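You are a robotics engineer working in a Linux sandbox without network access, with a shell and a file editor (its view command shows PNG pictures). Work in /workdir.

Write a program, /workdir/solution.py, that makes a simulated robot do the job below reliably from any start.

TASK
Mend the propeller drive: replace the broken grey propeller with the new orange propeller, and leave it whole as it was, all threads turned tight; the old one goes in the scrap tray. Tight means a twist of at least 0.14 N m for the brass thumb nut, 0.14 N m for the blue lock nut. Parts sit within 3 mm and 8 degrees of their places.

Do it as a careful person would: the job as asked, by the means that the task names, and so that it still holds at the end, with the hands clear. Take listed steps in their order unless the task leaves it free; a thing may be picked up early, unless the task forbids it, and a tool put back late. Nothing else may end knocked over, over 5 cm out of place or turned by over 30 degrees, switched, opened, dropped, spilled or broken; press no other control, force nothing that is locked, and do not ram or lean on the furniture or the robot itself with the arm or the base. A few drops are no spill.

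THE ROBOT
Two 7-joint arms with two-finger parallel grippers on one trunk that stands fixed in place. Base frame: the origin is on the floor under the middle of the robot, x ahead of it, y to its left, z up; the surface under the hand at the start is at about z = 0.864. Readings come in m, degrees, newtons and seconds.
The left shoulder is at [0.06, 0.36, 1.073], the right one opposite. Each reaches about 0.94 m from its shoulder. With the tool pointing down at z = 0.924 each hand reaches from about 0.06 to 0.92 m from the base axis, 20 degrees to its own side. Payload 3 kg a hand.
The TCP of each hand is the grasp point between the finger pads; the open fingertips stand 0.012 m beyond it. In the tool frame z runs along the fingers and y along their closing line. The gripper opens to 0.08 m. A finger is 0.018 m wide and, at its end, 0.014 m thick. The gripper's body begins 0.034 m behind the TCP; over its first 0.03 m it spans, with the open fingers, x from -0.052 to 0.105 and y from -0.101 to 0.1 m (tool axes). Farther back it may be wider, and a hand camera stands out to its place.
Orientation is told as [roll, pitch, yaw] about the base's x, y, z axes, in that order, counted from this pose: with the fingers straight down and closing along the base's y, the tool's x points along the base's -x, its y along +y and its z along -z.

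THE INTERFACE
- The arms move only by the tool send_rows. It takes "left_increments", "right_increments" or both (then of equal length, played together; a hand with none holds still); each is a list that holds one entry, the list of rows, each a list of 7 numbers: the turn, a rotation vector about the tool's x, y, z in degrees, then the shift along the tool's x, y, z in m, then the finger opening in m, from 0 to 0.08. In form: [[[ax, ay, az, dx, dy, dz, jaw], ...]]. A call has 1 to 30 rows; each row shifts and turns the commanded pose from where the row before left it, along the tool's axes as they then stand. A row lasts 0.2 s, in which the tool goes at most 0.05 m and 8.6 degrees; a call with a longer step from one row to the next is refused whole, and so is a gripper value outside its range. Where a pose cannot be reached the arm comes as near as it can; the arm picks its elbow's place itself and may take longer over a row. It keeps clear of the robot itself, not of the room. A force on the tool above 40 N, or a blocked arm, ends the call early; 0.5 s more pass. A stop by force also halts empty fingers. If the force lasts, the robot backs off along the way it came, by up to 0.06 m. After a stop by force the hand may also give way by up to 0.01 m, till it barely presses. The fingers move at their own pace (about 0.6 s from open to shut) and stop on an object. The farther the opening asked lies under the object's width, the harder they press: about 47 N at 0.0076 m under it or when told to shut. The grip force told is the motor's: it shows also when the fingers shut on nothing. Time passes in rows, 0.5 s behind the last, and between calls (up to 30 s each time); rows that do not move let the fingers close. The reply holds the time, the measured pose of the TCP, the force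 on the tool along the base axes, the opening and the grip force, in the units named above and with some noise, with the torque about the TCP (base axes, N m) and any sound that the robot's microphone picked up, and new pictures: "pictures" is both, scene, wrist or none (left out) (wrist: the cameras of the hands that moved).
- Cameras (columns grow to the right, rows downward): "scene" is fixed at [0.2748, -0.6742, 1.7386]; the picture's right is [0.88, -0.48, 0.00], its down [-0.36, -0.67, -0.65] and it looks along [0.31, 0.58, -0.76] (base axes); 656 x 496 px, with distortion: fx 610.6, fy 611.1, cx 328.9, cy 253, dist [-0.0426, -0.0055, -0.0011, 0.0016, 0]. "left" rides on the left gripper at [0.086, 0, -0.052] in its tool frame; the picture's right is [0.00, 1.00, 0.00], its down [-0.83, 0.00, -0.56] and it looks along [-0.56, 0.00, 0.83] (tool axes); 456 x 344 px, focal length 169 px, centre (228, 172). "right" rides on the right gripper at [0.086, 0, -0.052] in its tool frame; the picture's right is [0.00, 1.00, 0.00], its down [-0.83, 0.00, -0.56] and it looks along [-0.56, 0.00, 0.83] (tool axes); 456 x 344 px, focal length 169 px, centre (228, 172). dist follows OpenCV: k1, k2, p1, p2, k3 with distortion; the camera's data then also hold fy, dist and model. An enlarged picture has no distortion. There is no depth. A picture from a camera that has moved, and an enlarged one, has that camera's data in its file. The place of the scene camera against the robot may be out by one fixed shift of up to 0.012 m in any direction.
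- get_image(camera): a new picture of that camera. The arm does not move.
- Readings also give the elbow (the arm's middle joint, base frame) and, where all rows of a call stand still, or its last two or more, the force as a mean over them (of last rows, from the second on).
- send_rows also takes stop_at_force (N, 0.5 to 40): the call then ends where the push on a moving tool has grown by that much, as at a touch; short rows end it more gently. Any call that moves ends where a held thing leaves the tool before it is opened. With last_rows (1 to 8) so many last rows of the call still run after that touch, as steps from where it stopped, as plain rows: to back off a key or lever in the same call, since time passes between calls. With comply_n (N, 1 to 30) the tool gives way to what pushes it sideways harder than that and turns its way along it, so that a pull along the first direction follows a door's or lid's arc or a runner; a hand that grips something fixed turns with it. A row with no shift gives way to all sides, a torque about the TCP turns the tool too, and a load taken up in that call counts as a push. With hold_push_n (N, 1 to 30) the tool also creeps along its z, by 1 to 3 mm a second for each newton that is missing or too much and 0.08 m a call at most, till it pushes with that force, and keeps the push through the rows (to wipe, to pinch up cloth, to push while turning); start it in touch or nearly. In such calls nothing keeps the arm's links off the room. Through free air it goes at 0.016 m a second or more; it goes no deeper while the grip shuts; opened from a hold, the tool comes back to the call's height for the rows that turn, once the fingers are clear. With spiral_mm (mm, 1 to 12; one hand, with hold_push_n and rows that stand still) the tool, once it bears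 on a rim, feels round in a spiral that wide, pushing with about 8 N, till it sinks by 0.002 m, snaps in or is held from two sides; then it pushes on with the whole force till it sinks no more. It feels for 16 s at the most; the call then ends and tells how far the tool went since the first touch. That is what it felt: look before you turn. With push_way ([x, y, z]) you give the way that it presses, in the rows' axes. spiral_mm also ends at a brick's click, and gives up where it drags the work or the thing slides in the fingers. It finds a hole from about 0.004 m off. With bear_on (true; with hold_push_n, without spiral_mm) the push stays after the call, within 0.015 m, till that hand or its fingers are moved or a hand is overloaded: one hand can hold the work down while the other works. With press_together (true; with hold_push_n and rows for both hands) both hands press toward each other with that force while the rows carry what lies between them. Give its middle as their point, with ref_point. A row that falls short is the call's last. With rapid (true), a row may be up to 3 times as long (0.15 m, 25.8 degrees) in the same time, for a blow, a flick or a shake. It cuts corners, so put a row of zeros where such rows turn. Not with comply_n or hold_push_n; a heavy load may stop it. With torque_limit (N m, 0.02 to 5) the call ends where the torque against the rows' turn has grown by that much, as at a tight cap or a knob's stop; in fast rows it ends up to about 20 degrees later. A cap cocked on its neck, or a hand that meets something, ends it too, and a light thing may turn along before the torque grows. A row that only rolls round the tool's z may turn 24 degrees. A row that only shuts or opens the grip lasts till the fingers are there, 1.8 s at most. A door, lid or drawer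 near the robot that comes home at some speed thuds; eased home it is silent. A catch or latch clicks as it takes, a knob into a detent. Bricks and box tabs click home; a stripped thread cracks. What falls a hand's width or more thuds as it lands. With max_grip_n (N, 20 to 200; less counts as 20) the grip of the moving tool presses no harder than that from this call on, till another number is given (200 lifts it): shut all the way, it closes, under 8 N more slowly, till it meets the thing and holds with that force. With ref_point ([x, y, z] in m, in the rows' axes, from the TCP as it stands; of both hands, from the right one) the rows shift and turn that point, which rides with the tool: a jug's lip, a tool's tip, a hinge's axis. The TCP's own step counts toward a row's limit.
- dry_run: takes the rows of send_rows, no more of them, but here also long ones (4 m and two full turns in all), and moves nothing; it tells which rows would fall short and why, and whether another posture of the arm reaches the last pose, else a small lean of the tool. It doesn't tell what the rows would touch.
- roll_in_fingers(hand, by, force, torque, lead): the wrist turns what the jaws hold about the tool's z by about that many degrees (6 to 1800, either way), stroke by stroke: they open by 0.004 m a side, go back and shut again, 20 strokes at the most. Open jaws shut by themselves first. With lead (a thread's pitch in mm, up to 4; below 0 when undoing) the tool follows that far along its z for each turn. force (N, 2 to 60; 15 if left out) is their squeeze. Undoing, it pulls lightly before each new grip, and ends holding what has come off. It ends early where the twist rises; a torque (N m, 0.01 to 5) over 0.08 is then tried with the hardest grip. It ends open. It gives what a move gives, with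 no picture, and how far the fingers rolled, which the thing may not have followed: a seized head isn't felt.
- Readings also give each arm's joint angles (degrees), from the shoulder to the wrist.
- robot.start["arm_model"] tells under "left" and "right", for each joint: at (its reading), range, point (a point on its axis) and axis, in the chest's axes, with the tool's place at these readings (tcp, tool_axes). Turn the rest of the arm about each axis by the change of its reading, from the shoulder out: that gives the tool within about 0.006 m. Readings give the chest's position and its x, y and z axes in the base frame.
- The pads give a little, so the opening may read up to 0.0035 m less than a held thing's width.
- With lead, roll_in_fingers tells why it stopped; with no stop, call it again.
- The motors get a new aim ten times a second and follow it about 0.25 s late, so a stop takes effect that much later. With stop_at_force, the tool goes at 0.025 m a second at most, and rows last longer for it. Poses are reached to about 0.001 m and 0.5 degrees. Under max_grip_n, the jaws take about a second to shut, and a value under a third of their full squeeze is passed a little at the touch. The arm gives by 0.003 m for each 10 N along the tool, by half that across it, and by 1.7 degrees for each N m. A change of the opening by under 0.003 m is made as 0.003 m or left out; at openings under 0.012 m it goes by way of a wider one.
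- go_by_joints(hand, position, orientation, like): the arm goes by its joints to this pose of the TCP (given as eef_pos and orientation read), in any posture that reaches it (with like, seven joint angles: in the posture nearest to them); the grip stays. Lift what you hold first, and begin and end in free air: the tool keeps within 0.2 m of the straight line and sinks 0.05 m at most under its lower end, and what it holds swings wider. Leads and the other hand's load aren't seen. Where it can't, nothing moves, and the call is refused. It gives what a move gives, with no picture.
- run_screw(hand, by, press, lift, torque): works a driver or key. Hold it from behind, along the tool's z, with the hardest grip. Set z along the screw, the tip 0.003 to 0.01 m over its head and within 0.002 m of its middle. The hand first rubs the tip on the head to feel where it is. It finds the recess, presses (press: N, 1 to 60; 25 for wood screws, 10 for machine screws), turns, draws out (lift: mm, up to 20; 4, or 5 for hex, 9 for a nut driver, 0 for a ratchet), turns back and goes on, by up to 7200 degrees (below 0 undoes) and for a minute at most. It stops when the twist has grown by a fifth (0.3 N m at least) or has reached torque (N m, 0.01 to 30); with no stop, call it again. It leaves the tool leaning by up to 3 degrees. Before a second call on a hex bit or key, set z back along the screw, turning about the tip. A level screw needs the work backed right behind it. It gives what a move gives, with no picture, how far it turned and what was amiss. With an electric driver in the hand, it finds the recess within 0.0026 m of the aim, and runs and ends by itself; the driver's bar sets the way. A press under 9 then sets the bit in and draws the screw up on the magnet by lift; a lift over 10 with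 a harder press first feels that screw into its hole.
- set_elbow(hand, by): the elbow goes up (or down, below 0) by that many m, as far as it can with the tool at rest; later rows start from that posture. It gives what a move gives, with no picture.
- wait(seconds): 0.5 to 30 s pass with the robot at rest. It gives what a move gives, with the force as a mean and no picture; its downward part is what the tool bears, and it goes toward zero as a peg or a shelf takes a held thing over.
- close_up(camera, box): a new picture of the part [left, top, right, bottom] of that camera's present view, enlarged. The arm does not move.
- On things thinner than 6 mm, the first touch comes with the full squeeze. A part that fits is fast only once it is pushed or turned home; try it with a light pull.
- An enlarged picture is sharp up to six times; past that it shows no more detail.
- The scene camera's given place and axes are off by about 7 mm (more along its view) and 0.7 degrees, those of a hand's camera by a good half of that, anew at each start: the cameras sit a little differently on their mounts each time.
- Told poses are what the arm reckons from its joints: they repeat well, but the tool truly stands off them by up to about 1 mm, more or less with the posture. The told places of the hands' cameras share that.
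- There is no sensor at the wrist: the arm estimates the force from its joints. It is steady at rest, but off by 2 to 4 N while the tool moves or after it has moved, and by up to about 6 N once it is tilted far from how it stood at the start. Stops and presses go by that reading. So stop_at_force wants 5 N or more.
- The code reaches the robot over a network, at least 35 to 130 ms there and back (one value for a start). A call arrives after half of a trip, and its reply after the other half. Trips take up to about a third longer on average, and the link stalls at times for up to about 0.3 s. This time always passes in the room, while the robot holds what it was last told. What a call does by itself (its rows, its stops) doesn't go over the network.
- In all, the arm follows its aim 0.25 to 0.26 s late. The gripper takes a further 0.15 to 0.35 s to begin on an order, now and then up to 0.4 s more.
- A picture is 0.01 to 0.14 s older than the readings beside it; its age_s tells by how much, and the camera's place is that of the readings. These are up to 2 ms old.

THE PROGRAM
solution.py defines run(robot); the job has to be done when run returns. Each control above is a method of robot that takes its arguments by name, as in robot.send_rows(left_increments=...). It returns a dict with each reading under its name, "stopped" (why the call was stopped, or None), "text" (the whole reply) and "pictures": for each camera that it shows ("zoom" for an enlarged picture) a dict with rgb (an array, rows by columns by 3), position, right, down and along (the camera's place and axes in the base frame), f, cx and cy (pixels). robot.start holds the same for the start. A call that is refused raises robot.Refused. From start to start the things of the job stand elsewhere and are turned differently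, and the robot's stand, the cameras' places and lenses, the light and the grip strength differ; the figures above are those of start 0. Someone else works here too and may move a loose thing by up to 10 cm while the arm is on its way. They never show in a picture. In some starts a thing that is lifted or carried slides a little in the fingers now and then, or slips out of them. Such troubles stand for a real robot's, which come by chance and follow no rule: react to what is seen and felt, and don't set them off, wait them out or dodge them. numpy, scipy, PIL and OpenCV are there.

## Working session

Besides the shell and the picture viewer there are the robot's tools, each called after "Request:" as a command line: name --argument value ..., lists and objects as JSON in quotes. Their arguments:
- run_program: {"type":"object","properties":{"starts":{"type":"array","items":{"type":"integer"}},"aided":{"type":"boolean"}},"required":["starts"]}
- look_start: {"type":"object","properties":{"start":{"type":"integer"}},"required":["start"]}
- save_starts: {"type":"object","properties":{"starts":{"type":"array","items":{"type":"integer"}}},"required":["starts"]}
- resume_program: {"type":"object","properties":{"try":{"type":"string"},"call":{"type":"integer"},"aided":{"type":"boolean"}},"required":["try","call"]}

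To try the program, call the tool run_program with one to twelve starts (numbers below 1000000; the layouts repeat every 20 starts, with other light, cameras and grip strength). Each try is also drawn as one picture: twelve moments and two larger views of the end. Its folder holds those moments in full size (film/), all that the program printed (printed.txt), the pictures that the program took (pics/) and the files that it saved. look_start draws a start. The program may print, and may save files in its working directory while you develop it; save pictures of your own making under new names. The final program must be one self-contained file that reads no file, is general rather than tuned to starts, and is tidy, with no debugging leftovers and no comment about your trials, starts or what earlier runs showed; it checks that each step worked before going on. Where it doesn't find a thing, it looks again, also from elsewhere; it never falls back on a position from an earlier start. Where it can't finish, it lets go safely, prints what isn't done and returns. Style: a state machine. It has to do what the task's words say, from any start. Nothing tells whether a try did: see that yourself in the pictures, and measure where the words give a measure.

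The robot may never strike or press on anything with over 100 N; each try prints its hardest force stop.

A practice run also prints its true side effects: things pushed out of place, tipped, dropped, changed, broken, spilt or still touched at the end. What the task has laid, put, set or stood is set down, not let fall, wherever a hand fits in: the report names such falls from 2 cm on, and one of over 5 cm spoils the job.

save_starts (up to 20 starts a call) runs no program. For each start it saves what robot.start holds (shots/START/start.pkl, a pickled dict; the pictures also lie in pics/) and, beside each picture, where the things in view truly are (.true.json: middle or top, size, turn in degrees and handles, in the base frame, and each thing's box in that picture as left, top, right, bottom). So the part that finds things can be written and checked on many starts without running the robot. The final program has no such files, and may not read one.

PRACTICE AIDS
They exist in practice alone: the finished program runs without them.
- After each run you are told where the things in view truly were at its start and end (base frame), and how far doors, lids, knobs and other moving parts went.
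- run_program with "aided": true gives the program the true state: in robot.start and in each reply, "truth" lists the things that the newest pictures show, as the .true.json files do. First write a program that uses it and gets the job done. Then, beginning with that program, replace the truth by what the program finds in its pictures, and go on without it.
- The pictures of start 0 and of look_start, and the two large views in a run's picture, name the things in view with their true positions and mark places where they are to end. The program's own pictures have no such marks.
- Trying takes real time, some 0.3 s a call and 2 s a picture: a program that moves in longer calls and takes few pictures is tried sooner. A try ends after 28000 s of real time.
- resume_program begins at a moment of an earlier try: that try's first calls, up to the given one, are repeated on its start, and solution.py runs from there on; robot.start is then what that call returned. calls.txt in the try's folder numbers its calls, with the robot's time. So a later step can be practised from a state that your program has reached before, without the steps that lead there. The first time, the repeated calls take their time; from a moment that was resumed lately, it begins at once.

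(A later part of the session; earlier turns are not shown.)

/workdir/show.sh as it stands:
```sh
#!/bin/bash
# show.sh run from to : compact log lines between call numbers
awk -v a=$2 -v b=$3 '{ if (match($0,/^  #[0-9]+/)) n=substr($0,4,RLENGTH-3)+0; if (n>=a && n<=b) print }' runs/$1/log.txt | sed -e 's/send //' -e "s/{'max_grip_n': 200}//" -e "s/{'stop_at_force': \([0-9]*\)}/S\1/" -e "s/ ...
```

```bash
cd /workdir; ./show.sh 034_start9 550 555 260 | grep -v "LOCATE"; echo; ./show.sh 034_start9 775 780 260 | grep -v "LOCATE";  echo; ./show.sh 034_start9 811 834 200 | grep -v "LOCATE"
```

```text
#550 close_up left p038_search_spinner
LYING [0.699  0.1295 0.864 ] ang 201.0 col 0.71 edge 0.67 -> True True
STATE pick_up spinner cone call 550
#551 t948 l n4 p[0.6893,0.124,1.1442] o[-0.2,-0.1,-102.2] F[-0.3,0.5,-1.6] w0.0800 g0 J-82  
#552 t949 l n2 p[0.6986,0.1287,1.0819] o[-0.2,-0.1,-102.6] F[-0.1,-0.4,-0.7] w0.0800 g0 J-83  
#553 close_up left p039_pick_up_spinner
LYING [0.699  0.1297 0.864 ] ang 201.2 col 0.75 edge 0.68 -> True True
POSTURE [0.699 0.13  0.899] [-159.  -32.] room -0.002
#554 t953 l n3 p[0.6989,0.1292,1.0815] o[-0.2,0.1,-158.9] F[-0.7,0.0,-1.4] w0.0800 g0 J-138  
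#555 t955 l n5 p[0.721,0.1384,1.0818] o[0.1,-24.8,-158.8] F[-1.0,-0.5,-0.6] w0.0800 g0 J-140  ['left hand out of reach,approached as far as the arm can: row 5 (row 5: the arm is stretched; short by 0.006 m and 6.0 degrees)']
SETBACK the left arm does not reach its aim
STATE recover spinner cone call 555

#775 t1307 l n11 p[0.5002,0.3388,1.2238] o[-0.2,0.0,-0.1] F[-1.1,0.2,-0.8] w0.0431 g0 J2  
STATE pick_up spinner cone call 775
#776 t1309 l n5 p[0.4996,0.3401,1.2238] o[0.1,-0.3,-102.6] F[-1.0,-0.5,-1.9] w0.0800 g0 J-96  
#777 t1311 l n7 p[0.6982,0.1295,1.0809] o[-0.1,-0.3,-102.5] F[-0.8,-0.7,-1.5] w0.0800 g0 J-84  
#778 close_up left p052_pick_up_spinner
LYING [0.6988 0.1291 0.864 ] ang 201.1 col 0.77 edge 0.67 -> True True
POSTURE [0.699 0.129 0.899] [-159.  -32.] room -0.002
#779 t1315 l n3 p[0.6987,0.1299,1.0807] o[0.1,-0.2,-159.4] F[-1.2,-0.2,-1.0] w0.0800 g0 J-139  
#780 t1317 l n5 p[0.721,0.1383,1.08] o[0.2,-25.1,-159.2] F[-0.9,0.0,-2.0] w0.0800 g0 J-139  ['left hand out of reach,approached as far as the arm can: row 5 (row 5: the arm is stretched; short by 0.007 m and 6.0 degrees)']
SETBACK the left arm does not reach its aim
STATE recover spinner cone call 780

#811 close_up left p057_search_spinner
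LYING [0.6969 0.1301 0.864 ] ang 201.4 col 0.88 edge 0.66 -> True True
STATE pick_up spinner cone call 811
#812 t1371 l n5 p[0.6905,0.1288,1.1437] o[-0.2,0.0,-102.0] F[0.0,-0.2,-2.6] w0.0800 g0 J-80  
#813 t1372 l n2 p[0.6976,0.1301,1.082] o[-0.1,0.1,-101.6] F[-0.4,0.4,-1.2] w0.0800 g0 J-80  
#814 close_up left p058_pick_up_spinner
LYING [0.6984 0.1293 0.864 ] ang 201.1 col 0.76 edge 0.67 -> True True
POSTURE [0.698 0.129 0.899] [21.  0.] room -0.022
#815 t1377 l n6 p[0.6975,0.1309,1.0813] o[0.1,0.0,21.6] F[-0.3,-0.2,-1.6] w0.0800 g0 J40  
#816 t1378 l n1 p[0.6985,0.1295,1.0815] o[0.1,0.0,21.0] F[-0.6,-0.4,-0.6] w0.0800 g0 J39  
#817 t1383 l n25 p[0.6988,0.1293,0.959] o[0.1,0.0,21.1] F[0.0,0.3,-0.5] w0.0800 g0 J39 S5 
#818 t1386 l n12 p[0.6988,0.1297,0.8977] o[0.1,0.0,21.1] F[0.2,1.0,-0.1] w0.0800 g0 J37 S5 
#819 t1388 l n1 p[0.699,0.1299,0.8989] o[0.1,0.0,21.1] F[-0.4,0.7,-0.6] w0.0508 g36 J37  
TRUE cone [0.69,0.126,0.888] -64.0 117
#820 t1389 l n4 p[0.6984,0.1298,0.9235] o[0.2,0.0,21.1] F[-0.3,0.9,-2.6] w0.0508 g35 J38  
TRUE cone [0.69,0.126,0.913] -64.0 117
STATE park spinner cone call 820
POSTURE [0.656 0.796 0.904] [-90.  60.] room 0.005
#821 t1393 l n17 p[0.6983,0.1294,1.0931] o[0.1,0.0,21.0] F[-0.7,-0.1,-1.4] w0.0508 g36 J39  
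TRUE cone [0.689,0.125,1.082] -64.0 117
#822 t1394 l n1 p[0.6984,0.1293,1.0931] o[0.1,0.0,21.0] F[-0.6,0.2,-1.8] w0.0508 g36 J39  
#823 t1396 l n5 p[0.6982,0.1293,1.0926] o[0.2,0.2,-89.7] F[1.3,0.6,-1.8] w0.0508 g36 J-68  
TRUE cone [0.699,0.138,1.082] -174.0 117
#824 t1397 l n1 p[0.6982,0.1293,1.0929] o[0.2,0.2,-89.6] F[1.4,0.7,-1.8] w0.0508 g35 J-68  
#825 t1400 l n14 p[0.6556,0.7955,1.0952] o[0.1,0.0,-89.8] F[-0.3,-0.5,-1.3] w0.0508 g36 J-130  
TRUE cone [0.657,0.804,1.084] -175.0 117
#826 t1402 l n8 p[0.6552,0.7956,1.0941] o[0.0,60.4,-89.9] F[-3.0,-1.1,-0.4] w0.0508 g36 J-80  
TRUE cone [0.657,0.81,1.098] 171.0 56
#827 t1404 l n8 p[0.6556,0.7962,0.9353] o[0.2,60.3,-89.7] F[-3.9,-2.1,1.1] w0.0508 g35 J-64  
TRUE cone [0.658,0.811,0.939] 171.0 56
#828 t1409 l n22 p[0.6553,0.7967,0.904] o[0.0,60.2,-89.7] F[-3.4,-1.9,1.6] w0.0508 g36 J-61 S5 ['row 19: TOUCH']
TRUE cone [0.657,0.811,0.908] 171.0 56
#829 t1410 l n7 p[0.6552,0.7967,0.904] o[0.1,60.2,-89.7] F[-3.6,-1.6,1.1] w0.0508 g35 J-61 S5 ['row 3: TOUCH']
#830 t1411 l n1 p[0.6551,0.7967,0.9039] o[0.1,60.2,-89.7] F[-3.9,-1.8,0.6] w0.0797 g0 J-61  
TRUE cone [0.647,0.937,0.888] -165.0 111
#831 t1413 l n7 p[0.6554,0.7449,0.9333] o[0.0,60.2,-89.7] F[-4.2,-1.4,0.5] w0.0797 g0 J-60  
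TRUE cone [0.647,0.939,0.888] -166.0 106
#832 t1416 l n8 p[0.656,0.7445,0.9689] o[-0.2,0.3,-90.0] F[0.3,0.1,-1.8] w0.0797 g0 J-124  
#833 t1416 l n2 p[0.656,0.7963,0.9697] o[0.1,0.0,-90.0] F[-0.1,-0.9,-2.1] w0.0797 g0 J-128  
#834 close_up left p059_park_spinner
LYING [0.6852 0.7872 0.864 ] ang 117.0 col 0.10 edge 0.17 -> False False
SETBACK the spinner cone is not where it was
STATE recover spinner cone call 834
```

```bash
cd /workdir; n=$(grep "^STATE pick_up new" runs/034_start10/log.txt | awk '{print $NF}' | tr '\n' ' '); echo $n; set -- $n; ./show.sh 034_start10 $2 $(($3+22)) 175 | grep -v "^#.* n1 p.*w0.04.*g0 J[-0-9]* *$" | head -70
```

```text
265 296 320 354 387 417 449
#296 close_up left p020_search_new
LOCATE prop [0.5933 0.0784 0.864 ] ang 93.2 col 0.40 edge 0.68
STATE pick_up new propeller call 296
#297 t463 l n3 p[0.593,0.0778,1.0827] o[-0.1,-0.1,-0.1] F[0.0,-0.7,0.8] w0.0435 g0 J26  
#298 t464 l n2 p[0.5934,0.0782,0.9945] o[-0.1,-0.1,0.0] F[-1.3,-0.2,0.5] w0.0435 g0 J26  
#299 close_up left p021_pick_up_new
LOCATE prop [0.5936 0.0797 0.8661] ang 93.6 col 0.50 edge 0.73
#300 t467 l n8 p[0.5935,0.0779,0.9941] o[-0.2,0.0,179.4] F[-2.3,0.7,0.0] w0.0435 g0 J-151  
#302 close_up left p022_pick_up_new
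LOCATE prop [0.5919 0.0794 0.8622] ang 93.3 col 0.65 edge 0.62
POSTURE [0.591 0.119 0.88 ] [-87.   0.] room 0.003
#303 t471 l n4 p[0.5936,0.0785,0.9941] o[0.1,-0.2,-86.2] F[0.3,-1.5,1.0] w0.0476 g0 J-59  
#305 t474 l n11 p[0.585,0.1189,0.9397] o[5.0,-0.1,-86.6] F[0.6,-1.2,2.2] w0.0476 g0 J-59 S5 
#306 t477 l n12 p[0.5905,0.1193,0.8801] o[5.0,-0.1,-86.5] F[-0.8,0.0,1.2] w0.0476 g0 J-61 S5 
#307 t479 l n1 p[0.595,0.1193,0.8903] o[6.1,-0.3,-86.4] F[5.7,2.8,17.5] w0.0037 g45 J-60  
TRUE new [0.597,0.078,0.879] -90.0 47
TRUE new [0.586,0.078,0.87] -93.0 0
SETBACK the fingers missed the new propeller
STATE recover new propeller call 308
#310 t484 l n7 p[0.5906,0.1195,1.0821] o[5.0,-0.3,-86.5] F[-1.0,-0.2,0.3] w0.0445 g0 J-60  
#313 t488 l n3 p[0.6752,0.0218,1.0819] o[0.1,-0.2,-90.1] F[-1.5,-1.6,1.8] w0.0163 g0 J-62  
#314 t490 l n1 p[0.6745,0.0207,1.0818] o[0.1,-0.2,-90.1] F[-1.5,-0.8,2.1] w0.0163 g0 J-62  
#315 t496 l n30 p[0.6756,0.021,1.0222] o[0.1,-0.2,-90.1] F[-1.1,-1.5,0.5] w0.0163 g0 J-62 S5 
#316 t500 l n15 p[0.6754,0.0205,0.9933] o[0.1,-0.2,-90.1] F[-0.7,0.2,0.5] w0.0163 g0 J-62 S5 
TOP new propeller 0.9813 seated None shaft [0.6751 0.021  0.976 ]
STATE search new propeller call 316
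#317 t502 l n6 p[0.6751,0.0211,1.1435] o[0.0,-0.2,-90.2] F[-1.3,-0.6,1.5] w0.0163 g0 J-62  
#318 t503 l n4 p[0.6744,0.0203,1.1442] o[-0.2,-0.1,0.2] F[-0.8,-0.1,0.4] w0.0799 g0 J26  
#319 t504 l n2 p[0.6896,0.0791,1.1435] o[-0.3,-0.1,-0.4] F[-1.9,-0.6,1.5] w0.0799 g0 J20  
#320 close_up left p023_search_new
LOCATE prop [0.5857 0.0772 0.864 ] ang 86.7 col 0.53 edge 0.66
STATE pick_up new propeller call 320
#321 t507 l n3 p[0.5855,0.0769,1.0821] o[-0.2,-0.3,-0.2] F[-0.8,-0.9,1.8] w0.0439 g0 J26  
#322 t508 l n2 p[0.5851,0.0771,0.995] o[-0.2,-0.1,-0.2] F[-0.6,0.6,1.8] w0.0439 g0 J25  
#323 close_up left p024_pick_up_new
LOCATE prop [0.5877 0.0785 0.8622] ang 87.1 col 0.39 edge 0.71
#324 t511 l n8 p[0.5855,0.0768,0.9939] o[0.2,0.0,179.4] F[-1.3,0.1,1.2] w0.0439 g0 J-152  
#326 close_up left p025_pick_up_new
LOCATE prop [0.5869 0.0781 0.8678] ang 87.1 col 0.68 edge 0.65
POSTURE [0.588 0.118 0.882] [-93. -18.] room 0.001
#327 t515 l n3 p[0.586,0.0767,1.082] o[0.2,0.0,179.9] F[-1.2,1.4,1.3] w0.0439 g0 J-152  
#328 t516 l n4 p[0.5857,0.0769,1.0821] o[-0.1,-0.2,-92.5] F[-1.6,-0.7,1.8] w0.0479 g0 J-64  
#329 t517 l n3 p[0.5831,0.1369,1.0819] o[5.4,-17.9,-93.7] F[-1.3,0.7,1.0] w0.0479 g0 J-85  
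#330 t524 l n29 p[0.583,0.1374,0.9381] o[5.3,-17.7,-93.6] F[-0.7,-0.3,1.9] w0.0479 g0 J-95 S5 
#331 t527 l n12 p[0.587,0.1185,0.8819] o[5.0,-18.1,-93.5] F[0.0,0.2,2.7] w0.0479 g0 J-100 S5 ['row 12: TOUCH']
#332 t528 l n1 p[0.587,0.1185,0.8819] o[5.0,-18.1,-93.5] F[0.0,0.2,2.6] w0.0479 g0 J-100 S5 
#333 t529 l n1 p[0.5912,0.1185,0.8925] o[6.4,-18.1,-93.7] F[3.5,-0.1,20.4] w0.0037 g44 J-99  
TRUE new [0.592,0.077,0.878] -93.0 40
TRUE new [0.574,0.08,0.87] -100.0 0
SETBACK the fingers missed the new propeller
STATE recover new propeller call 334
#336 t534 l n7 p[0.5825,0.1375,0.9381] o[5.3,-18.0,-93.8] F[-1.4,0.0,0.9] w0.0439 g0 J-96  
#337 t536 l n5 p[0.5825,0.1368,1.0817] o[5.2,-18.0,-93.9] F[-0.6,-0.6,0.8] w0.0439 g0 J-85  
#338 t537 l n3 p[0.5828,0.1373,1.1024] o[0.1,0.1,-92.9] F[-0.9,0.0,-0.2] w0.0439 g0 J-70  
#339 t538 l n4 p[0.5831,0.1376,1.1022] o[0.1,0.2,0.4] F[-2.6,0.0,0.3] w0.0439 g0 J23  
#340 t540 l n6 p[0.4998,0.3393,1.2242] o[-0.2,0.1,-0.3] F[-0.4,-1.4,0.7] w0.0439 g0 J7  
```

```bash
cd /workdir && ls && cat build.sh && wc -l src/*.py && cat src/c_job.py
```

```text
__pycache__
build.sh
crop.py
dev.py
drops.py
e.py
e1.py
e2.py
ed.py
final.py
lib0.py
log.txt
mkx.py
mont.py
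old
pics
pm.py
pm2.py
runs
shots
show.sh
slips.py
solution.py
src
start0
t10.py
t11.py
t12.py
t13.py
t2.py
t3.py
t4.py
t5.py
t6.py
t7.py
t8.py
t9.py
t_cone.py
t_vis.py
tmp
v.png
x1.py
#!/bin/bash
cd /workdir
cat src/a_vision.py src/b_arm.py src/c_job.py > final.py
if [ "$1" = final ]; then cp final.py solution.py; else cat final.py src/z_dev.py $2 > solution.py; fi
python3 -m py_compile solution.py && wc -l solution.py
  371 src/a_vision.py
  244 src/b_arm.py
  881 src/c_job.py
   33 src/z_cone.py
  129 src/z_dev.py
   26 src/z_drop.py
 1684 total


# --------------------------------------------------------------------------------------- the job

SHAFT_TIP = 0.043        # heights over the backplate
TRAVEL = 0.105
OVERVIEW = BENCH + 0.28  # height from which a lost part is looked for
TRAY_FLOOR = BENCH + 0.004
BERTH = 0.03             # that hand and load give other things sideways
ROOMY = 0.005            # a gap by the hand that is wide enough
ENTRY = 0.06             # the last stretch to a loose part, which goes along the fingers
PITCH = 0.00125
ADVANCE = PITCH * STROKE / 360
THREAD = 6 * PITCH       # how far a nut is screwed on
TIGHT = 0.16             # N m, with a margin over what is asked
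LOOKOUTS = [(0, 0), (0, 180), (0.15, -60), (-0.15, 60), (0.3, 0), (-0.3, 0), (0.15, 120), (-0.15, -120),
            (0.55, 0), (-0.55, 0), (0.4, -100), (-0.4, 100), (0.8, 0), (-0.8, 0)]   # shift along the bench, yaw
MAX_SETBACKS = 8         # in one step
MAX_STATES = 40


@dataclass(eq=False)
class Part:
    """A part of the drive: its build, how it is handled, and what is known of its whereabouts."""
    name: str
    shape: Shape
    side_shape: Shape           # as it looks on its side, or askew
    radius: float
    thickness: float
    foot: float                 # height of its seat over the backplate
    hang: float                 # from the TCP down to its foot, when held
    widths: tuple               # between which the fingers stand on it
    opening: float              # of the fingers when clear of it
    parking: float              # how far from the drive it is parked
    blades: float = 0.0         # how far they reach beyond the radius
    pitches: tuple = (-20, 40)  # how far the hand can pitch on it before it meets the bench
    clearance: float = 0.02     # under it when it is carried; allows for a slide in the fingers
    seated_top: float = None    # as felt before it was taken off
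    place: np.ndarray = None    # off the drive
    angle: float = 0.0
    lying: bool = False         # on its side, or askew
    loose: bool = False         # has yet to be screwed tight or snapped home
    upright_at: float = 0.0     # the hand's pitch at which it stands upright in the present grip
    held_at: float = 0.0        # how far ahead of its middle the fingers have it


def ring(name, contrast, radius, thickness, **handling):
    on_edge = lying_shape([(radius, 0), (radius, thickness)], thickness / 2, contrast)
    return Part(name, ring_shape(radius, thickness, contrast), on_edge, radius, thickness, hang=0.0134,
                widths=(2 * radius - 0.005, 2 * radius + 0.001), opening=2 * radius + 0.016, **handling)


def propeller(name, contrast, stations, **handling):
    level, askew = (propeller_shape(contrast, 0, stations, tilt=tilt) for tilt in (0, 20))
    return Part(name, level, askew, HUB, 0.012, foot=0, widths=(0.0245, 0.034), parking=0.2,
                blades=BLADE_TIP - HUB, **handling)


class Grip(NamedTuple):
    """A pose of the hand on a part."""
    place: np.ndarray
    yaw: float
    pitch: float = 0.0


class State(Enum):
    SURVEY = auto()
    MEASURE = auto()
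    NEXT_STEP = auto()
    TAKE_OFF = auto()
    PICK_UP = auto()
    PARK = auto()
    SCRAP = auto()
    MOUNT = auto()
    SEAT = auto()
    TURN_OVER = auto()
    MAKE_ROOM = auto()
    RECOVER = auto()
    SEARCH = auto()
    GIVE_UP = auto()
    CLEAR = auto()
    DONE = auto()


class Job:
    """The state machine. Each state is the method of its name, which returns the next state."""

    def __init__(self, robot):
        self.robot = robot
        self.arms = [Arm(robot, 'left'), Arm(robot, 'right')]
        self.cone = Part('spinner cone', CONE_SHAPE, lying_shape(CONE, 0.028, GREY, droop=28), 0.029, 0.074,
                         foot=0, hang=0.074 - PALM, widths=(0.036, 0.061), opening=WIDE_OPEN, parking=0.64,
                         pitches=(-32, 60), clearance=0.034)
        self.blue = ring('blue lock nut', BLUE, 0.0118, 0.011, foot=0.028, parking=0.44)
        self.brass = ring('brass thumb nut', BRASS, 0.0133, 0.011, foot=0.017, parking=0.36)
        self.washer = ring('washer', GREY, 0.0135, 0.005, foot=0.012, parking=0.28)
        self.old = propeller('old propeller', GREY, 3, hang=0.0138, opening=0.042)
        self.new = propeller('new propeller', ORANGE, 5, hang=0.0145, opening=0.044)
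        self.nuts, self.propellers = (self.blue, self.brass), (self.old, self.new)
        self.rings = [self.blue, self.brass, self.washer]
        self.kept = [self.cone, *self.rings]
        self.steps = self.plan([*self.kept, self.old])
        self.part = self.goal = self.arm = None   # of the step at hand
        self.worker = self.helper = None          # the arm on the tray's side, and the other one
        self.tray = self.bench = self.blades = None
        self.plate = PLATE
        self.setbacks = self.states = 0
        self.blocked = []                         # grips in which the hand did not get the part
        self.bad_spots = []                       # the stand, and where a part could not be set down

    def run(self, state=State.SURVEY):
        while state is not State.DONE:
            self.states += 1
            ending = state in (State.GIVE_UP, State.CLEAR)
            if not ending and (self.setbacks > MAX_SETBACKS or self.states > MAX_STATES):
                state, ending = State.GIVE_UP, True
            try:
                state = getattr(self, state.name.lower())()
            except (Setback, self.robot.Refused) as setback:
                print(f'{state.name}: {setback}')
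                self.setbacks += 1
                if ending:
                    state = State.CLEAR if state is State.GIVE_UP else State.DONE
                else:
                    state = State.RECOVER if self.part else State.SURVEY

    def plan(self, parts):
        """The steps that put these parts aside, one after the other, and then build the drive up."""
        return ([(part, State.SCRAP if part is self.old else State.PARK) for part in parts]
                + [(part, State.MOUNT) for part in (self.new, *reversed(self.kept))])

    def on_shaft(self):
        """The other parts that are on the shaft, from the top down."""
        return [part for part in (*self.kept, *self.propellers) if part.place is None and part is not self.part]

    # States

    def survey(self):
        """Find the drive, the tray and the new propeller; each new attempt looks from elsewhere."""
        x, y, height = [(0.52, 0.26, 0.36), (0.58, 0.32, 0.32), (0.54, 0.38, 0.36)][self.setbacks % 3]
        for arm in self.arms:
            arm.travel((x, y * arm.sign), BENCH + height, 0, WIDE_OPEN)
        views = [arm.look() for arm in self.arms]
        drive = locate(views, DRIVE_SHAPE, at((0.7, 0), PLATE), (0.22, 0.4))
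        if drive.colour < 0.3:
            raise Setback('the drive is not in sight')
        for arm in self.arms:
            arm.shaft = drive.place

        def sight(shape, height, name):
            found = best(locate([view], shape, at((0.7, 0.33 * arm.sign), height), (0.2, 0.33))
                         for arm, view in zip(self.arms, views))
            if found.colour < 0.4 or found.edges < 0.28:
                raise Setback(f'the {name} is not in sight')
            return found

        self.tray = sight(TRAY_SHAPE, BENCH, 'scrap tray')
        self.new.place, self.new.angle = sight(self.new.shape, STAND, self.new.name)[:2]
        self.bad_spots = [self.new.place]
        self.worker, self.helper = self.arms if self.tray.place[1] > drive.place[1] else self.arms[::-1]
        self.bench = BenchMap(views)
        return State.MEASURE

    def measure(self):
        """Each hand looks at the cone from two sides, which gives the shaft and its camera's error."""
        for arm in (self.helper, self.worker):
            self.use(arm)
            sights = self.look_from_both_sides(self.cone, arm.shaft)
            if not all(found.convincing for found, _, _ in sights):
                raise Setback('the cone is not seen from close by')
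            arm.shaft = at(np.mean([found.place for found, _, _ in sights], 0), PLATE)
            error = np.mean([axes.T @ (found.place - arm.shaft) for found, _, axes in sights], 0)
            arm.lens_shift = arm.lens_shift - error
        arm.turn_to(0)
        found = locate([arm.look(arm.shaft, 0.11)], BLADES_SHAPE, arm.shaft, (0, 0))
        if not found.convincing:
            raise Setback('the old propeller is not in sight')
        self.blades = self.old.angle = found.angle
        return State.NEXT_STEP

    def next_step(self):
        if self.part:
            self.steps.pop(0)
        if not self.steps:
            print('The propeller is replaced.')
            return State.CLEAR
        self.part, self.goal = self.steps[0]
        self.setbacks, self.states, self.blocked = 0, 0, []
        if self.arm.twist > 30:
            self.rest(self.arm)
        if self.steps[0] == (self.new, State.MOUNT):
            self.use(self.helper)
            self.centre_on_shaft(self.plate + SHAFT_TIP - 0.004, 0.022)
        return State.TAKE_OFF if self.part.place is None else State.PICK_UP

    def take_off(self):
        """Lift the topmost part off the shaft; a nut is undone first."""
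        part = self.part
        arm = self.use(self.helper if part is self.new else self.worker)
        if part is self.old:
            self.find_tray()
        top = self.feel_top()
        if part.seated_top is None:
            if abs(top - self.plate - part.foot - part.thickness) > (0.008 if part is self.cone else 0.003):
                raise Setback(f'the {part.name} is not felt in its seat')
            part.seated_top = top
            if part in (self.cone, self.blue):
                self.plate = top - part.foot - part.thickness
        if part is self.blue:
            self.centre_on_shaft(top - part.thickness + part.hang, part.opening)
        self.reach_around(top)
        part.upright_at, part.held_at, part.lying, part.loose = 0, 0, False, part in (self.cone, *self.nuts)
        if part in self.nuts:
            self.unscrew()
        else:
            arm.grip(part)
        arm.go(at(arm.shaft, arm.aim[2] + 0.014), step=0.002 if part is self.cone else 0.005)
        arm.go(at(arm.shaft, self.over_tip()), step=0.01)
        if self.goal is State.MOUNT:
            return State.TURN_OVER if part in self.nuts else State.PARK
        return self.goal

    def pick_up(self):
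        """Take the loose part from where it lies now; unless it is held well, it is set down again."""
        part = self.part
        if part is self.old:
            self.find_tray()
        self.hover_over_part()
        arm, grip = self.arm, self.choose_grip()
        if self.room(grip) < -0.008 and distance(grip.place, arm.shaft) < 0.22 and self.on_shaft():
            return State.MAKE_ROOM
        part.upright_at, part.held_at = grip.pitch, (grip.place - part.place) @ heading(grip.yaw)
        turn = abs(wrap(grip.yaw - part.angle))
        if part.lying and part in self.kept and abs(turn - 90) > 75:
            part.upright_at = part.pitches[int(turn > 90 if part is self.cone else grip.pitch <= 0)]
        part.lying |= bool(grip.pitch) or abs(part.held_at) > 0.002
        self.blocked.append(grip)
        self.reach_for(grip)
        if not part.lying:
            self.blocked.pop()
        part.lying |= not arm.grip(part, anyhow=part.lying or part in self.propellers)
        self.blocked = []
        arm.back_off(ENTRY if grip.pitch else 0.025, step=0.007)
        arm.tilt = (0.7 * arm.tilt[0], grip.pitch)
        return State.PARK if part.lying else self.goal

    def park(self):
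        """Stand the held part on a bare place of the bench, and see that it stands there."""
        self.set_down()
        self.hover_over_part()
        return State.NEXT_STEP if self.goal is State.PARK and not self.part.lying else State.PICK_UP

    def scrap(self):
        """Lay the old propeller in the tray, and see that the tray is still under it."""
        arm, part, floor = self.arm, self.part, TRAY_FLOOR + self.part.hang
        middle = at(self.tray.place, floor)
        self.carry(middle + 0.028 * UP, arm.yaw_along(self.tray.angle, middle))
        if not arm.feel_down(floor - 0.008) or arm.position[2] > floor + 0.013:
            raise Setback('the floor of the tray is not felt')
        part.angle = arm.yaw
        self.let_go(at(middle, TRAY_FLOOR))
        self.find_tray()
        if not self.in_tray(part.place, (0.115, 0.015)):
            raise Setback(f'the {part.name} is not in the tray')
        return State.NEXT_STEP

    def mount(self):
        """Lower the held part over the shaft and let go once it cannot fall off."""
        arm, part = self.arm, self.part
        yaw = arm.yaw_along(self.blades, arm.shaft)
        self.carry(at(arm.shaft, self.over_tip()) + self.lean_offset(yaw), yaw)
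        seated = self.plate + part.foot + part.hang
        if part is self.cone:
            arm.arrive(at(arm.shaft, seated + 0.028), step=0.008)
        arm.feel_down(seated - 0.005, step=0.003, force=6)
        if part is self.cone:
            part.loose = not self.snap_cone()
        elif not self.is_on_shaft():
            arm.send(shift_row(0) * 5, hold_push_n=8, spiral_mm=5)
            arm.feel_down(seated - 0.005, step=0.003, force=6)
            if not self.is_on_shaft():
                raise Setback(f'the {part.name} does not go onto the shaft')
        self.let_go(None)
        return State.SEAT

    def seat(self):
        """Feel whether the part on the shaft is home, and bring it there if it is not."""
        arm, part = self.use(self.worker), self.part
        home = self.old.seated_top if part is self.new else part.seated_top
        for _ in range(4):
            top = self.feel_top()
            if top < home - 0.003:
                raise Setback(f'the {part.name} is not on the shaft')
            if top < home + (0.0025 if part is self.new else 0.0012) and not part.loose:
                return State.NEXT_STEP
            self.reach_around(top + 0.001)
            misfit = False
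            if part in self.nuts:
                self.screw_down(top - home)
                part.loose = not any(self.is_tight() for _ in range(3))
                misfit = part.loose and top < home + THREAD / 3 and arm.grip(part) and self.comes_off(0.003)
< truncated lines 357-654 >
...ades, 11)[:, None] * heading(yaw)
                free = [self.bench.bare_at(spine), others.query(spine[:, :2])[0],
                        *(distance(spine, spot) - 0.05 for spot in self.bad_spots)]
                if np.min(free) > part.radius + 0.015:
                    grips.append(Grip(place + part.hang * UP + part.held_at * heading(yaw), yaw, part.upright_at))
                    if self.room(grips[-1]) >= ROOMY:
                        return grips[-1]
        if not grips:
            raise Setback(f'there is no free place for the {part.name}')
        return max(grips, key=self.room)

    def obstacles(self):
        """Points on the drive, the tray's rim and the other parts."""
        on_drive = [*self.arm.shaft, self.blades]
        drive = [revolved(COWL, 18, 30), rectangle(0.06, 0.06, COWL[0, 1], 48), grid([0], [0], [0.02, SHAFT_TIP])]
        points = [placed(np.concatenate(drive), on_drive), placed(TRAY_RIM, [*self.tray.place, self.tray.angle])]
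        for part in {*self.kept, *self.propellers} - {self.part}:
            if part in self.propellers:
                blades = grid(np.linspace(-BLADE_TIP, BLADE_TIP, 26), [-0.012, 0, 0.012], [0.01])
                points.append(placed(blades, on_drive if part.place is None else [*part.place, part.angle]))
            elif part.place is not None:
                profile = [(part.radius, 0), (part.radius, part.thickness), (0, part.thickness)]
                points.append(part.place + revolved(profile, 6, 12))
        return np.concatenate(points)

    def least_heights(self, places, yaw):
        """How low the TCP may be at these places for hand and load to pass over everything."""
        part, points, gap = self.part, self.obstacles(), 0.018
        length, bottom = part.radius + part.blades + abs(part.held_at), part.hang + part.clearance
        bottom += 0.5 * part.blades * part.lying
        load = [(-length, -part.radius, 0), (length, part.radius, bottom - gap)]
        low, high = np.array([*hand_boxes(2 * part.radius), load]).swapaxes(0, 1)
        local = ((points - places[:, None]) @ tool_axes(yaw))[:, :, None]
        under = ((low - BERTH < local) & (local < high + BERTH))[..., :2].all(3)
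        uneven = (self.bench.bare_at(places) < part.radius) | (self.arm is self.helper)
        return np.maximum(BENCH + bottom + 0.025 * uneven, (under * (points[:, 2:] + high[:, 2] + gap)).max((1, 2)))

    def way_past_tray(self, start, end):
        """Corners of a way that leads along the tray's side rather than over it."""
        along, across = heading(self.tray.angle + np.array([0, 90]))
        side = min((self.tray.place + sign * 0.125 * across for sign in (-1, 1)), key=lambda p: abs(p[0] - 0.72))
        corners = [] if self.in_tray(end) else [side - 0.16 * along, side + 0.16 * along]
        corners = [corner for corner in corners if ((corner - start) @ along) * ((end - corner) @ along) > 0]
        return [start, *sorted(corners, key=lambda corner: distance(corner, start)), end]

    def room(self, grip):
        """The least gap to other things, or to the end of the arm's reach, on the hand's way to this grip.

        It counts as smaller for each time that a grip like this has failed.
        """
        axes, boxes = tool_axes(grip.yaw, (0, grip.pitch)), hand_boxes(self.part.opening)
        entry = grip.place - ENTRY * axes[:, 2]
        way = polyline([grip.place, entry, at(entry, max(entry[2], BENCH + 0.16))], 10)
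        local = ((self.obstacles() - way[:, None]) @ axes)[:, :, None]
        gap = np.maximum(boxes[:, 0] - local, local - boxes[:, 1]).max(3).min()
        stretch = np.linalg.norm(way - WRIST * axes[:, 2] - self.arm.shoulder, axis=1).max()
        failures = sum(abs(wrap(grip.yaw - tried.yaw)) < 35 and grip.pitch == tried.pitch
                       and distance(grip.place, tried.place) < 0.02 for tried in self.blocked)
        return min(gap, REACH + 0.006 - stretch, ROOMY) - 0.012 * failures

    def choose_grip(self):
        """The best grip on the loose part of those that leave room. The hand leans over a lying one's top."""
        arm, part = self.arm, self.part
        place, yaws = part.place + part.hang * UP, arm.yaws_along(part.angle, part.place)
        if part.lying and not part.blades:
            place = part.place + (part.side_shape.face[:, 2].mean() + 0.005) * UP
            grips = [Grip(place, yaw, part.pitches[int(abs(wrap(yaw - part.angle)) < 90)]) for yaw in yaws]
            for turn in (0,) if part is self.cone else (0, 90, 70, 110, 50, 130):
                grips += [Grip(place, yaw, pitch) for pitch in (0, *part.pitches)
                          for yaw in arm.yaws_along(part.angle + turn, place)]
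        elif part is self.cone:
            grips = [Grip(place + 0.004 * UP, yaw) for yaw in yaws]
        else:
            yaws = yaws if part.blades else arm.yaws_along(self.blades, place, 15)
            yaws.sort(key=lambda yaw: abs(yaw - arm.yaw_along(self.blades, arm.shaft)))
            shifts = (0, 0.04, -0.04) if part.blades else (0,)
            grips = [Grip(place + shift * heading(yaw) + 0.0015 * UP * (pitch != 0), yaw, pitch)
                     for pitch in (0, -18, 20, 40) for shift in shifts for yaw in yaws]
        grip = max(grips, key=lambda grip: self.room(grip) - 0.004 * (distance(grip.place, place) > 0))
        if part is self.cone or self.room(grip) > -0.002:
            return grip
        nudges = 0.5 * part.thickness * heading(grip.yaw + np.array([0, 180]) + 90 * bool(part.blades))
        return max([grip, *(grip._replace(place=grip.place + nudge) for nudge in nudges)], key=self.room)

    def reach_for(self, grip):
        """Bring the open fingers gently around the loose part. A ring is centred crosswise first."""
        arm, part, yaw = self.arm, self.part, grip.yaw
        if part in self.rings and not part.lying:
            across = yaw + 90 * np.sign(arm.middle_yaw(grip.place) - yaw)
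            if min(self.room(Grip(grip.place, angle)) for angle in np.linspace(across, yaw, 7)) > 0.002:
                yaw = across
        if grip.pitch:
            arm.rise_to(self.plate + TRAVEL)
        arm.tilt = (5 * np.sin(np.radians(yaw)) if part is self.new else 0, grip.pitch)
        target = grip.place + self.lean_offset(grip.yaw)
        entry = target - ENTRY * tool_axes(grip.yaw, arm.tilt)[:, 2]
        arm.arrive(at(entry, max(arm.aim[2], entry[2])), yaw, min(part.opening + 0.004, WIDE_OPEN))
        for stop in (entry, target):
            if arm.feel(stop, step=0.005) and np.linalg.norm(arm.position - target) > 0.006 + 0.004 * part.lying:
                raise Setback(f'the hand met something on its way to the {part.name}')
        if yaw != grip.yaw:
            arm.squeeze(20)
            arm.release(part.opening)
            arm.turn_to(grip.yaw)
        if part is self.cone and not part.lying:
            arm.feel_down(target[2] - 0.010)

    # Carrying

    def over_tip(self):
        """Height of the TCP at which the held part clears the shaft."""
        return self.plate + SHAFT_TIP + self.part.hang + self.part.clearance

    def lean_offset(self, yaw):
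        """From the middle of the held part to the TCP of a hand that leans sideways."""
        fingers = tool_axes(yaw, (self.arm.tilt[0], 0))[:, 2]
        return at((self.part.thickness / 2 - self.part.hang) * fingers, 0)

    def carry(self, target, yaw, pitch=0):
        """Take the held part to a place, no higher over the bench than the things on the way require."""
        arm, part, high = self.arm, self.part, self.over_tip()
        if pitch or arm.tilt[1] or abs(yaw - arm.yaw) > 15:
            arm.rise_to(high)
            arm.tilt = (arm.tilt[0], 0)
            arm.go(arm.within_reach(arm.aim, high))
            arm.go(arm.aim, yaw)
        if pitch:
            arm.go(at(target, high))
            arm.tilt = (0, pitch)
            arm.go(arm.aim)
            return arm.arrive(target, step=0.02)
        way = evenly(self.way_past_tray(at(arm.aim, BENCH), at(target, BENCH)), 0.01)
        heights = np.maximum(self.least_heights(way, arm.yaw), self.least_heights(way, yaw))
        way[:, 2] = (heights - 2 * distance(way[:, None], way)).max(1)
        arm.arrive(target, yaw, via=evenly(way, 0.047))

    def set_down(self):
        """Stand the held part on a bare place of the bench; one that lay is tipped upright on the way."""
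        arm, part = self.arm, self.part
        place, yaw, pitch = self.choose_spot()
        arm.tilt = (0, arm.tilt[1])
        try:
            self.carry(place + (part.clearance - 0.004 + 0.5 * part.blades * part.lying) * UP, yaw, pitch)
            if not arm.feel_down(place[2] - 0.012) or arm.position[2] > place[2] + 0.01 + part.thickness / 2:
                raise Setback('the bench is not felt')
        except Setback:
            self.bad_spots += [place] if arm.load else []
            raise
        part.angle, part.lying = yaw, False
        self.let_go(at(place - part.held_at * heading(yaw), BENCH))

    def let_go(self, place):
        """Release the part at this place, or on the shaft, and draw the fingers back from it."""
        arm = self.arm
        arm.release(self.part.opening)
        self.part.place = place
        arm.back_off(ENTRY if abs(arm.tilt[1]) > 8 else 0.02)
        arm.tilt = (0, 0)

    # Work at the shaft

    def over_shaft(self, yaw, jaw):
        arm = self.arm
        if distance(arm.aim, arm.shaft) > 0.004:
            arm.travel(arm.shaft, self.plate + TRAVEL, yaw, jaw)
        else:
            arm.go(at(arm.shaft, arm.aim[2]), yaw, jaw)

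    def feel_top(self):
        """Height of the top of what sits on the shaft: felt with the palm or the fingertips."""
        arm, part = self.arm, self.part
        reach = -PALM if part is self.cone else FINGERTIPS
        seated = self.plate + part.foot + part.thickness + reach
        yaw = arm.yaw_along(self.blades, arm.shaft)
        self.over_shaft(yaw, WIDE_OPEN if part is self.cone else 0.016)
        arm.send(shift_row(arm.jaw))
        start = seated + (0.008 if self.goal is not State.MOUNT else 0.016)
        if arm.aim[2] > start and self.setbacks == 0:
            arm.arrive(at(arm.shaft, start), step=0.02)
        arm.feel_down(seated - 0.008)
        return arm.position[2] - reach

    def reach_around(self, top):
        """Bring the open fingers down beside the part on the shaft, whose top is at this height."""
        arm, part = self.arm, self.part
        if part is not self.cone:
            arm.go(at(arm.shaft, top + FINGERTIPS + 0.003), jaw=part.opening)
            arm.send(shift_row(part.opening))
            arm.go(at(arm.shaft, top - part.thickness + part.hang), step=0.008)

    def centre_on_shaft(self, height, opening):
        """Close the fingers on the shaft in two directions: they draw the hand onto its line."""
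        arm = self.arm
        yaw = arm.yaw_along(self.blades, arm.shaft)
        self.over_shaft(yaw, arm.jaw)
        arm.go(at(arm.shaft, height + 0.013), jaw=opening, step=0.02)
        arm.send(shift_row(opening))
        for yaw in (yaw, yaw + 90 * arm.sign):
            arm.arrive(at(arm.shaft, height), yaw, step=0.008)
            if arm.squeeze(30) < 0.004:
                raise Setback('the shaft is not felt')
            closing = heading(yaw + 90)
            arm.shaft = arm.shaft + closing * ((arm.position - arm.shaft) @ closing)
            arm.release(opening)

    def is_on_shaft(self):
        """Whether the held part is far down the shaft, or at least stopped by it when nudged aside."""
        arm, nudge = self.arm, 0.002
        if arm.position[2] < self.plate + SHAFT_TIP + self.part.hang - 0.008:
            return True
        reached = []
        for shift in (nudge, -2 * nudge, nudge):
            arm.send([[0, 0, 0, 0, shift, 0, 0]] + shift_row(0))
            reached.append(arm.position)
        return np.linalg.norm(reached[0] - reached[1]) < 1.2 * nudge

    def unscrew(self):
        """Undo the nut stroke by stroke, till a light pull lifts it."""
        arm, part = self.arm, self.part
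        arm.turn_to(arm.middle_yaw(arm.shaft) - STROKE / 2)
        for _ in range(14):
            arm.go(at(arm.shaft, arm.aim[2]))
            arm.grip(part)
            arm.send(roll_rows(0, -STROKE, -ADVANCE))
            if self.comes_off(0.003):
                return
            arm.load = None
            clear = arm.read('width') + 0.008
            arm.send(shift_row(clear) + roll_rows(clear, STROKE))
        raise Setback(f'the {part.name} does not come off')

    def screw_down(self, left):
        """Screw the nut down by this much, and on till the fingers slip."""
        arm, part = self.arm, self.part
        left = np.clip(left, 0, 2 * THREAD)
        seated = arm.aim[2] - left
        clear = 2 * part.radius + 0.008
        for stroke in range(int(np.ceil(left / ADVANCE + 0.7))):
            arm.turn_to(arm.middle_yaw(arm.shaft) + STROKE / 2, clear)
            arm.grip(part)
            push = 0.003 if stroke == 0 and left > THREAD / 2 else 0
            arm.send(shift_row(0, push) + roll_rows(0, STROKE, min(ADVANCE, arm.aim[2] - seated))
                     + shift_row(0, -push))
            arm.release(clear)

    def is_tight(self):
        """Whether the nut between the open fingers stands the twist that is asked for."""
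        arm = self.arm
        arm.go(at(arm.shaft, arm.aim[2]), arm.middle_yaw(arm.shaft) + 60)
        arm.reply = self.robot.roll_in_fingers(hand=arm.side, by=60, force=15, torque=TIGHT, lead=1000 * PITCH)
        arm.aim_as_measured()
        return 'rose to the torque' in (arm.reply['stopped'] or '')

    def twist_down(self):
        """Press the held part down lightly and turn it to and fro, so that it finds its way."""
        self.arm.send(roll_rows(0, 21, step=3) + roll_rows(0, -42, step=3) + roll_rows(0, 21, step=3),
                      hold_push_n=6)

    def snap_cone(self):
        """Push the held cone down till it snaps onto the backplate; tells whether it stands a light pull."""
        arm = self.arm
        home = self.cone.seated_top - PALM
        if arm.position[2] > home + 0.009:
            self.twist_down()
        for _ in range(14):
            arm.send(shift_row(0, 0.002))
            if 'snap' in arm.reply['text'] or arm.read('contact_force')[2] > 28:
                break
        arm.go(at(arm.aim, arm.position[2] + 0.001), step=0.004)
        return not self.comes_off(0.002)

    def comes_off(self, pull):
        """Pull the held part up by this much; if it stays where it is, the hand goes back."""
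        arm, before = self.arm, self.arm.position[2]
        arm.send(shift_row(0, -pull) + shift_row(0))
        if arm.position[2] > before + 0.6 * pull:
            return True
        arm.send(shift_row(0, pull))
        return False


def run(robot):
    Job(robot).run()
```

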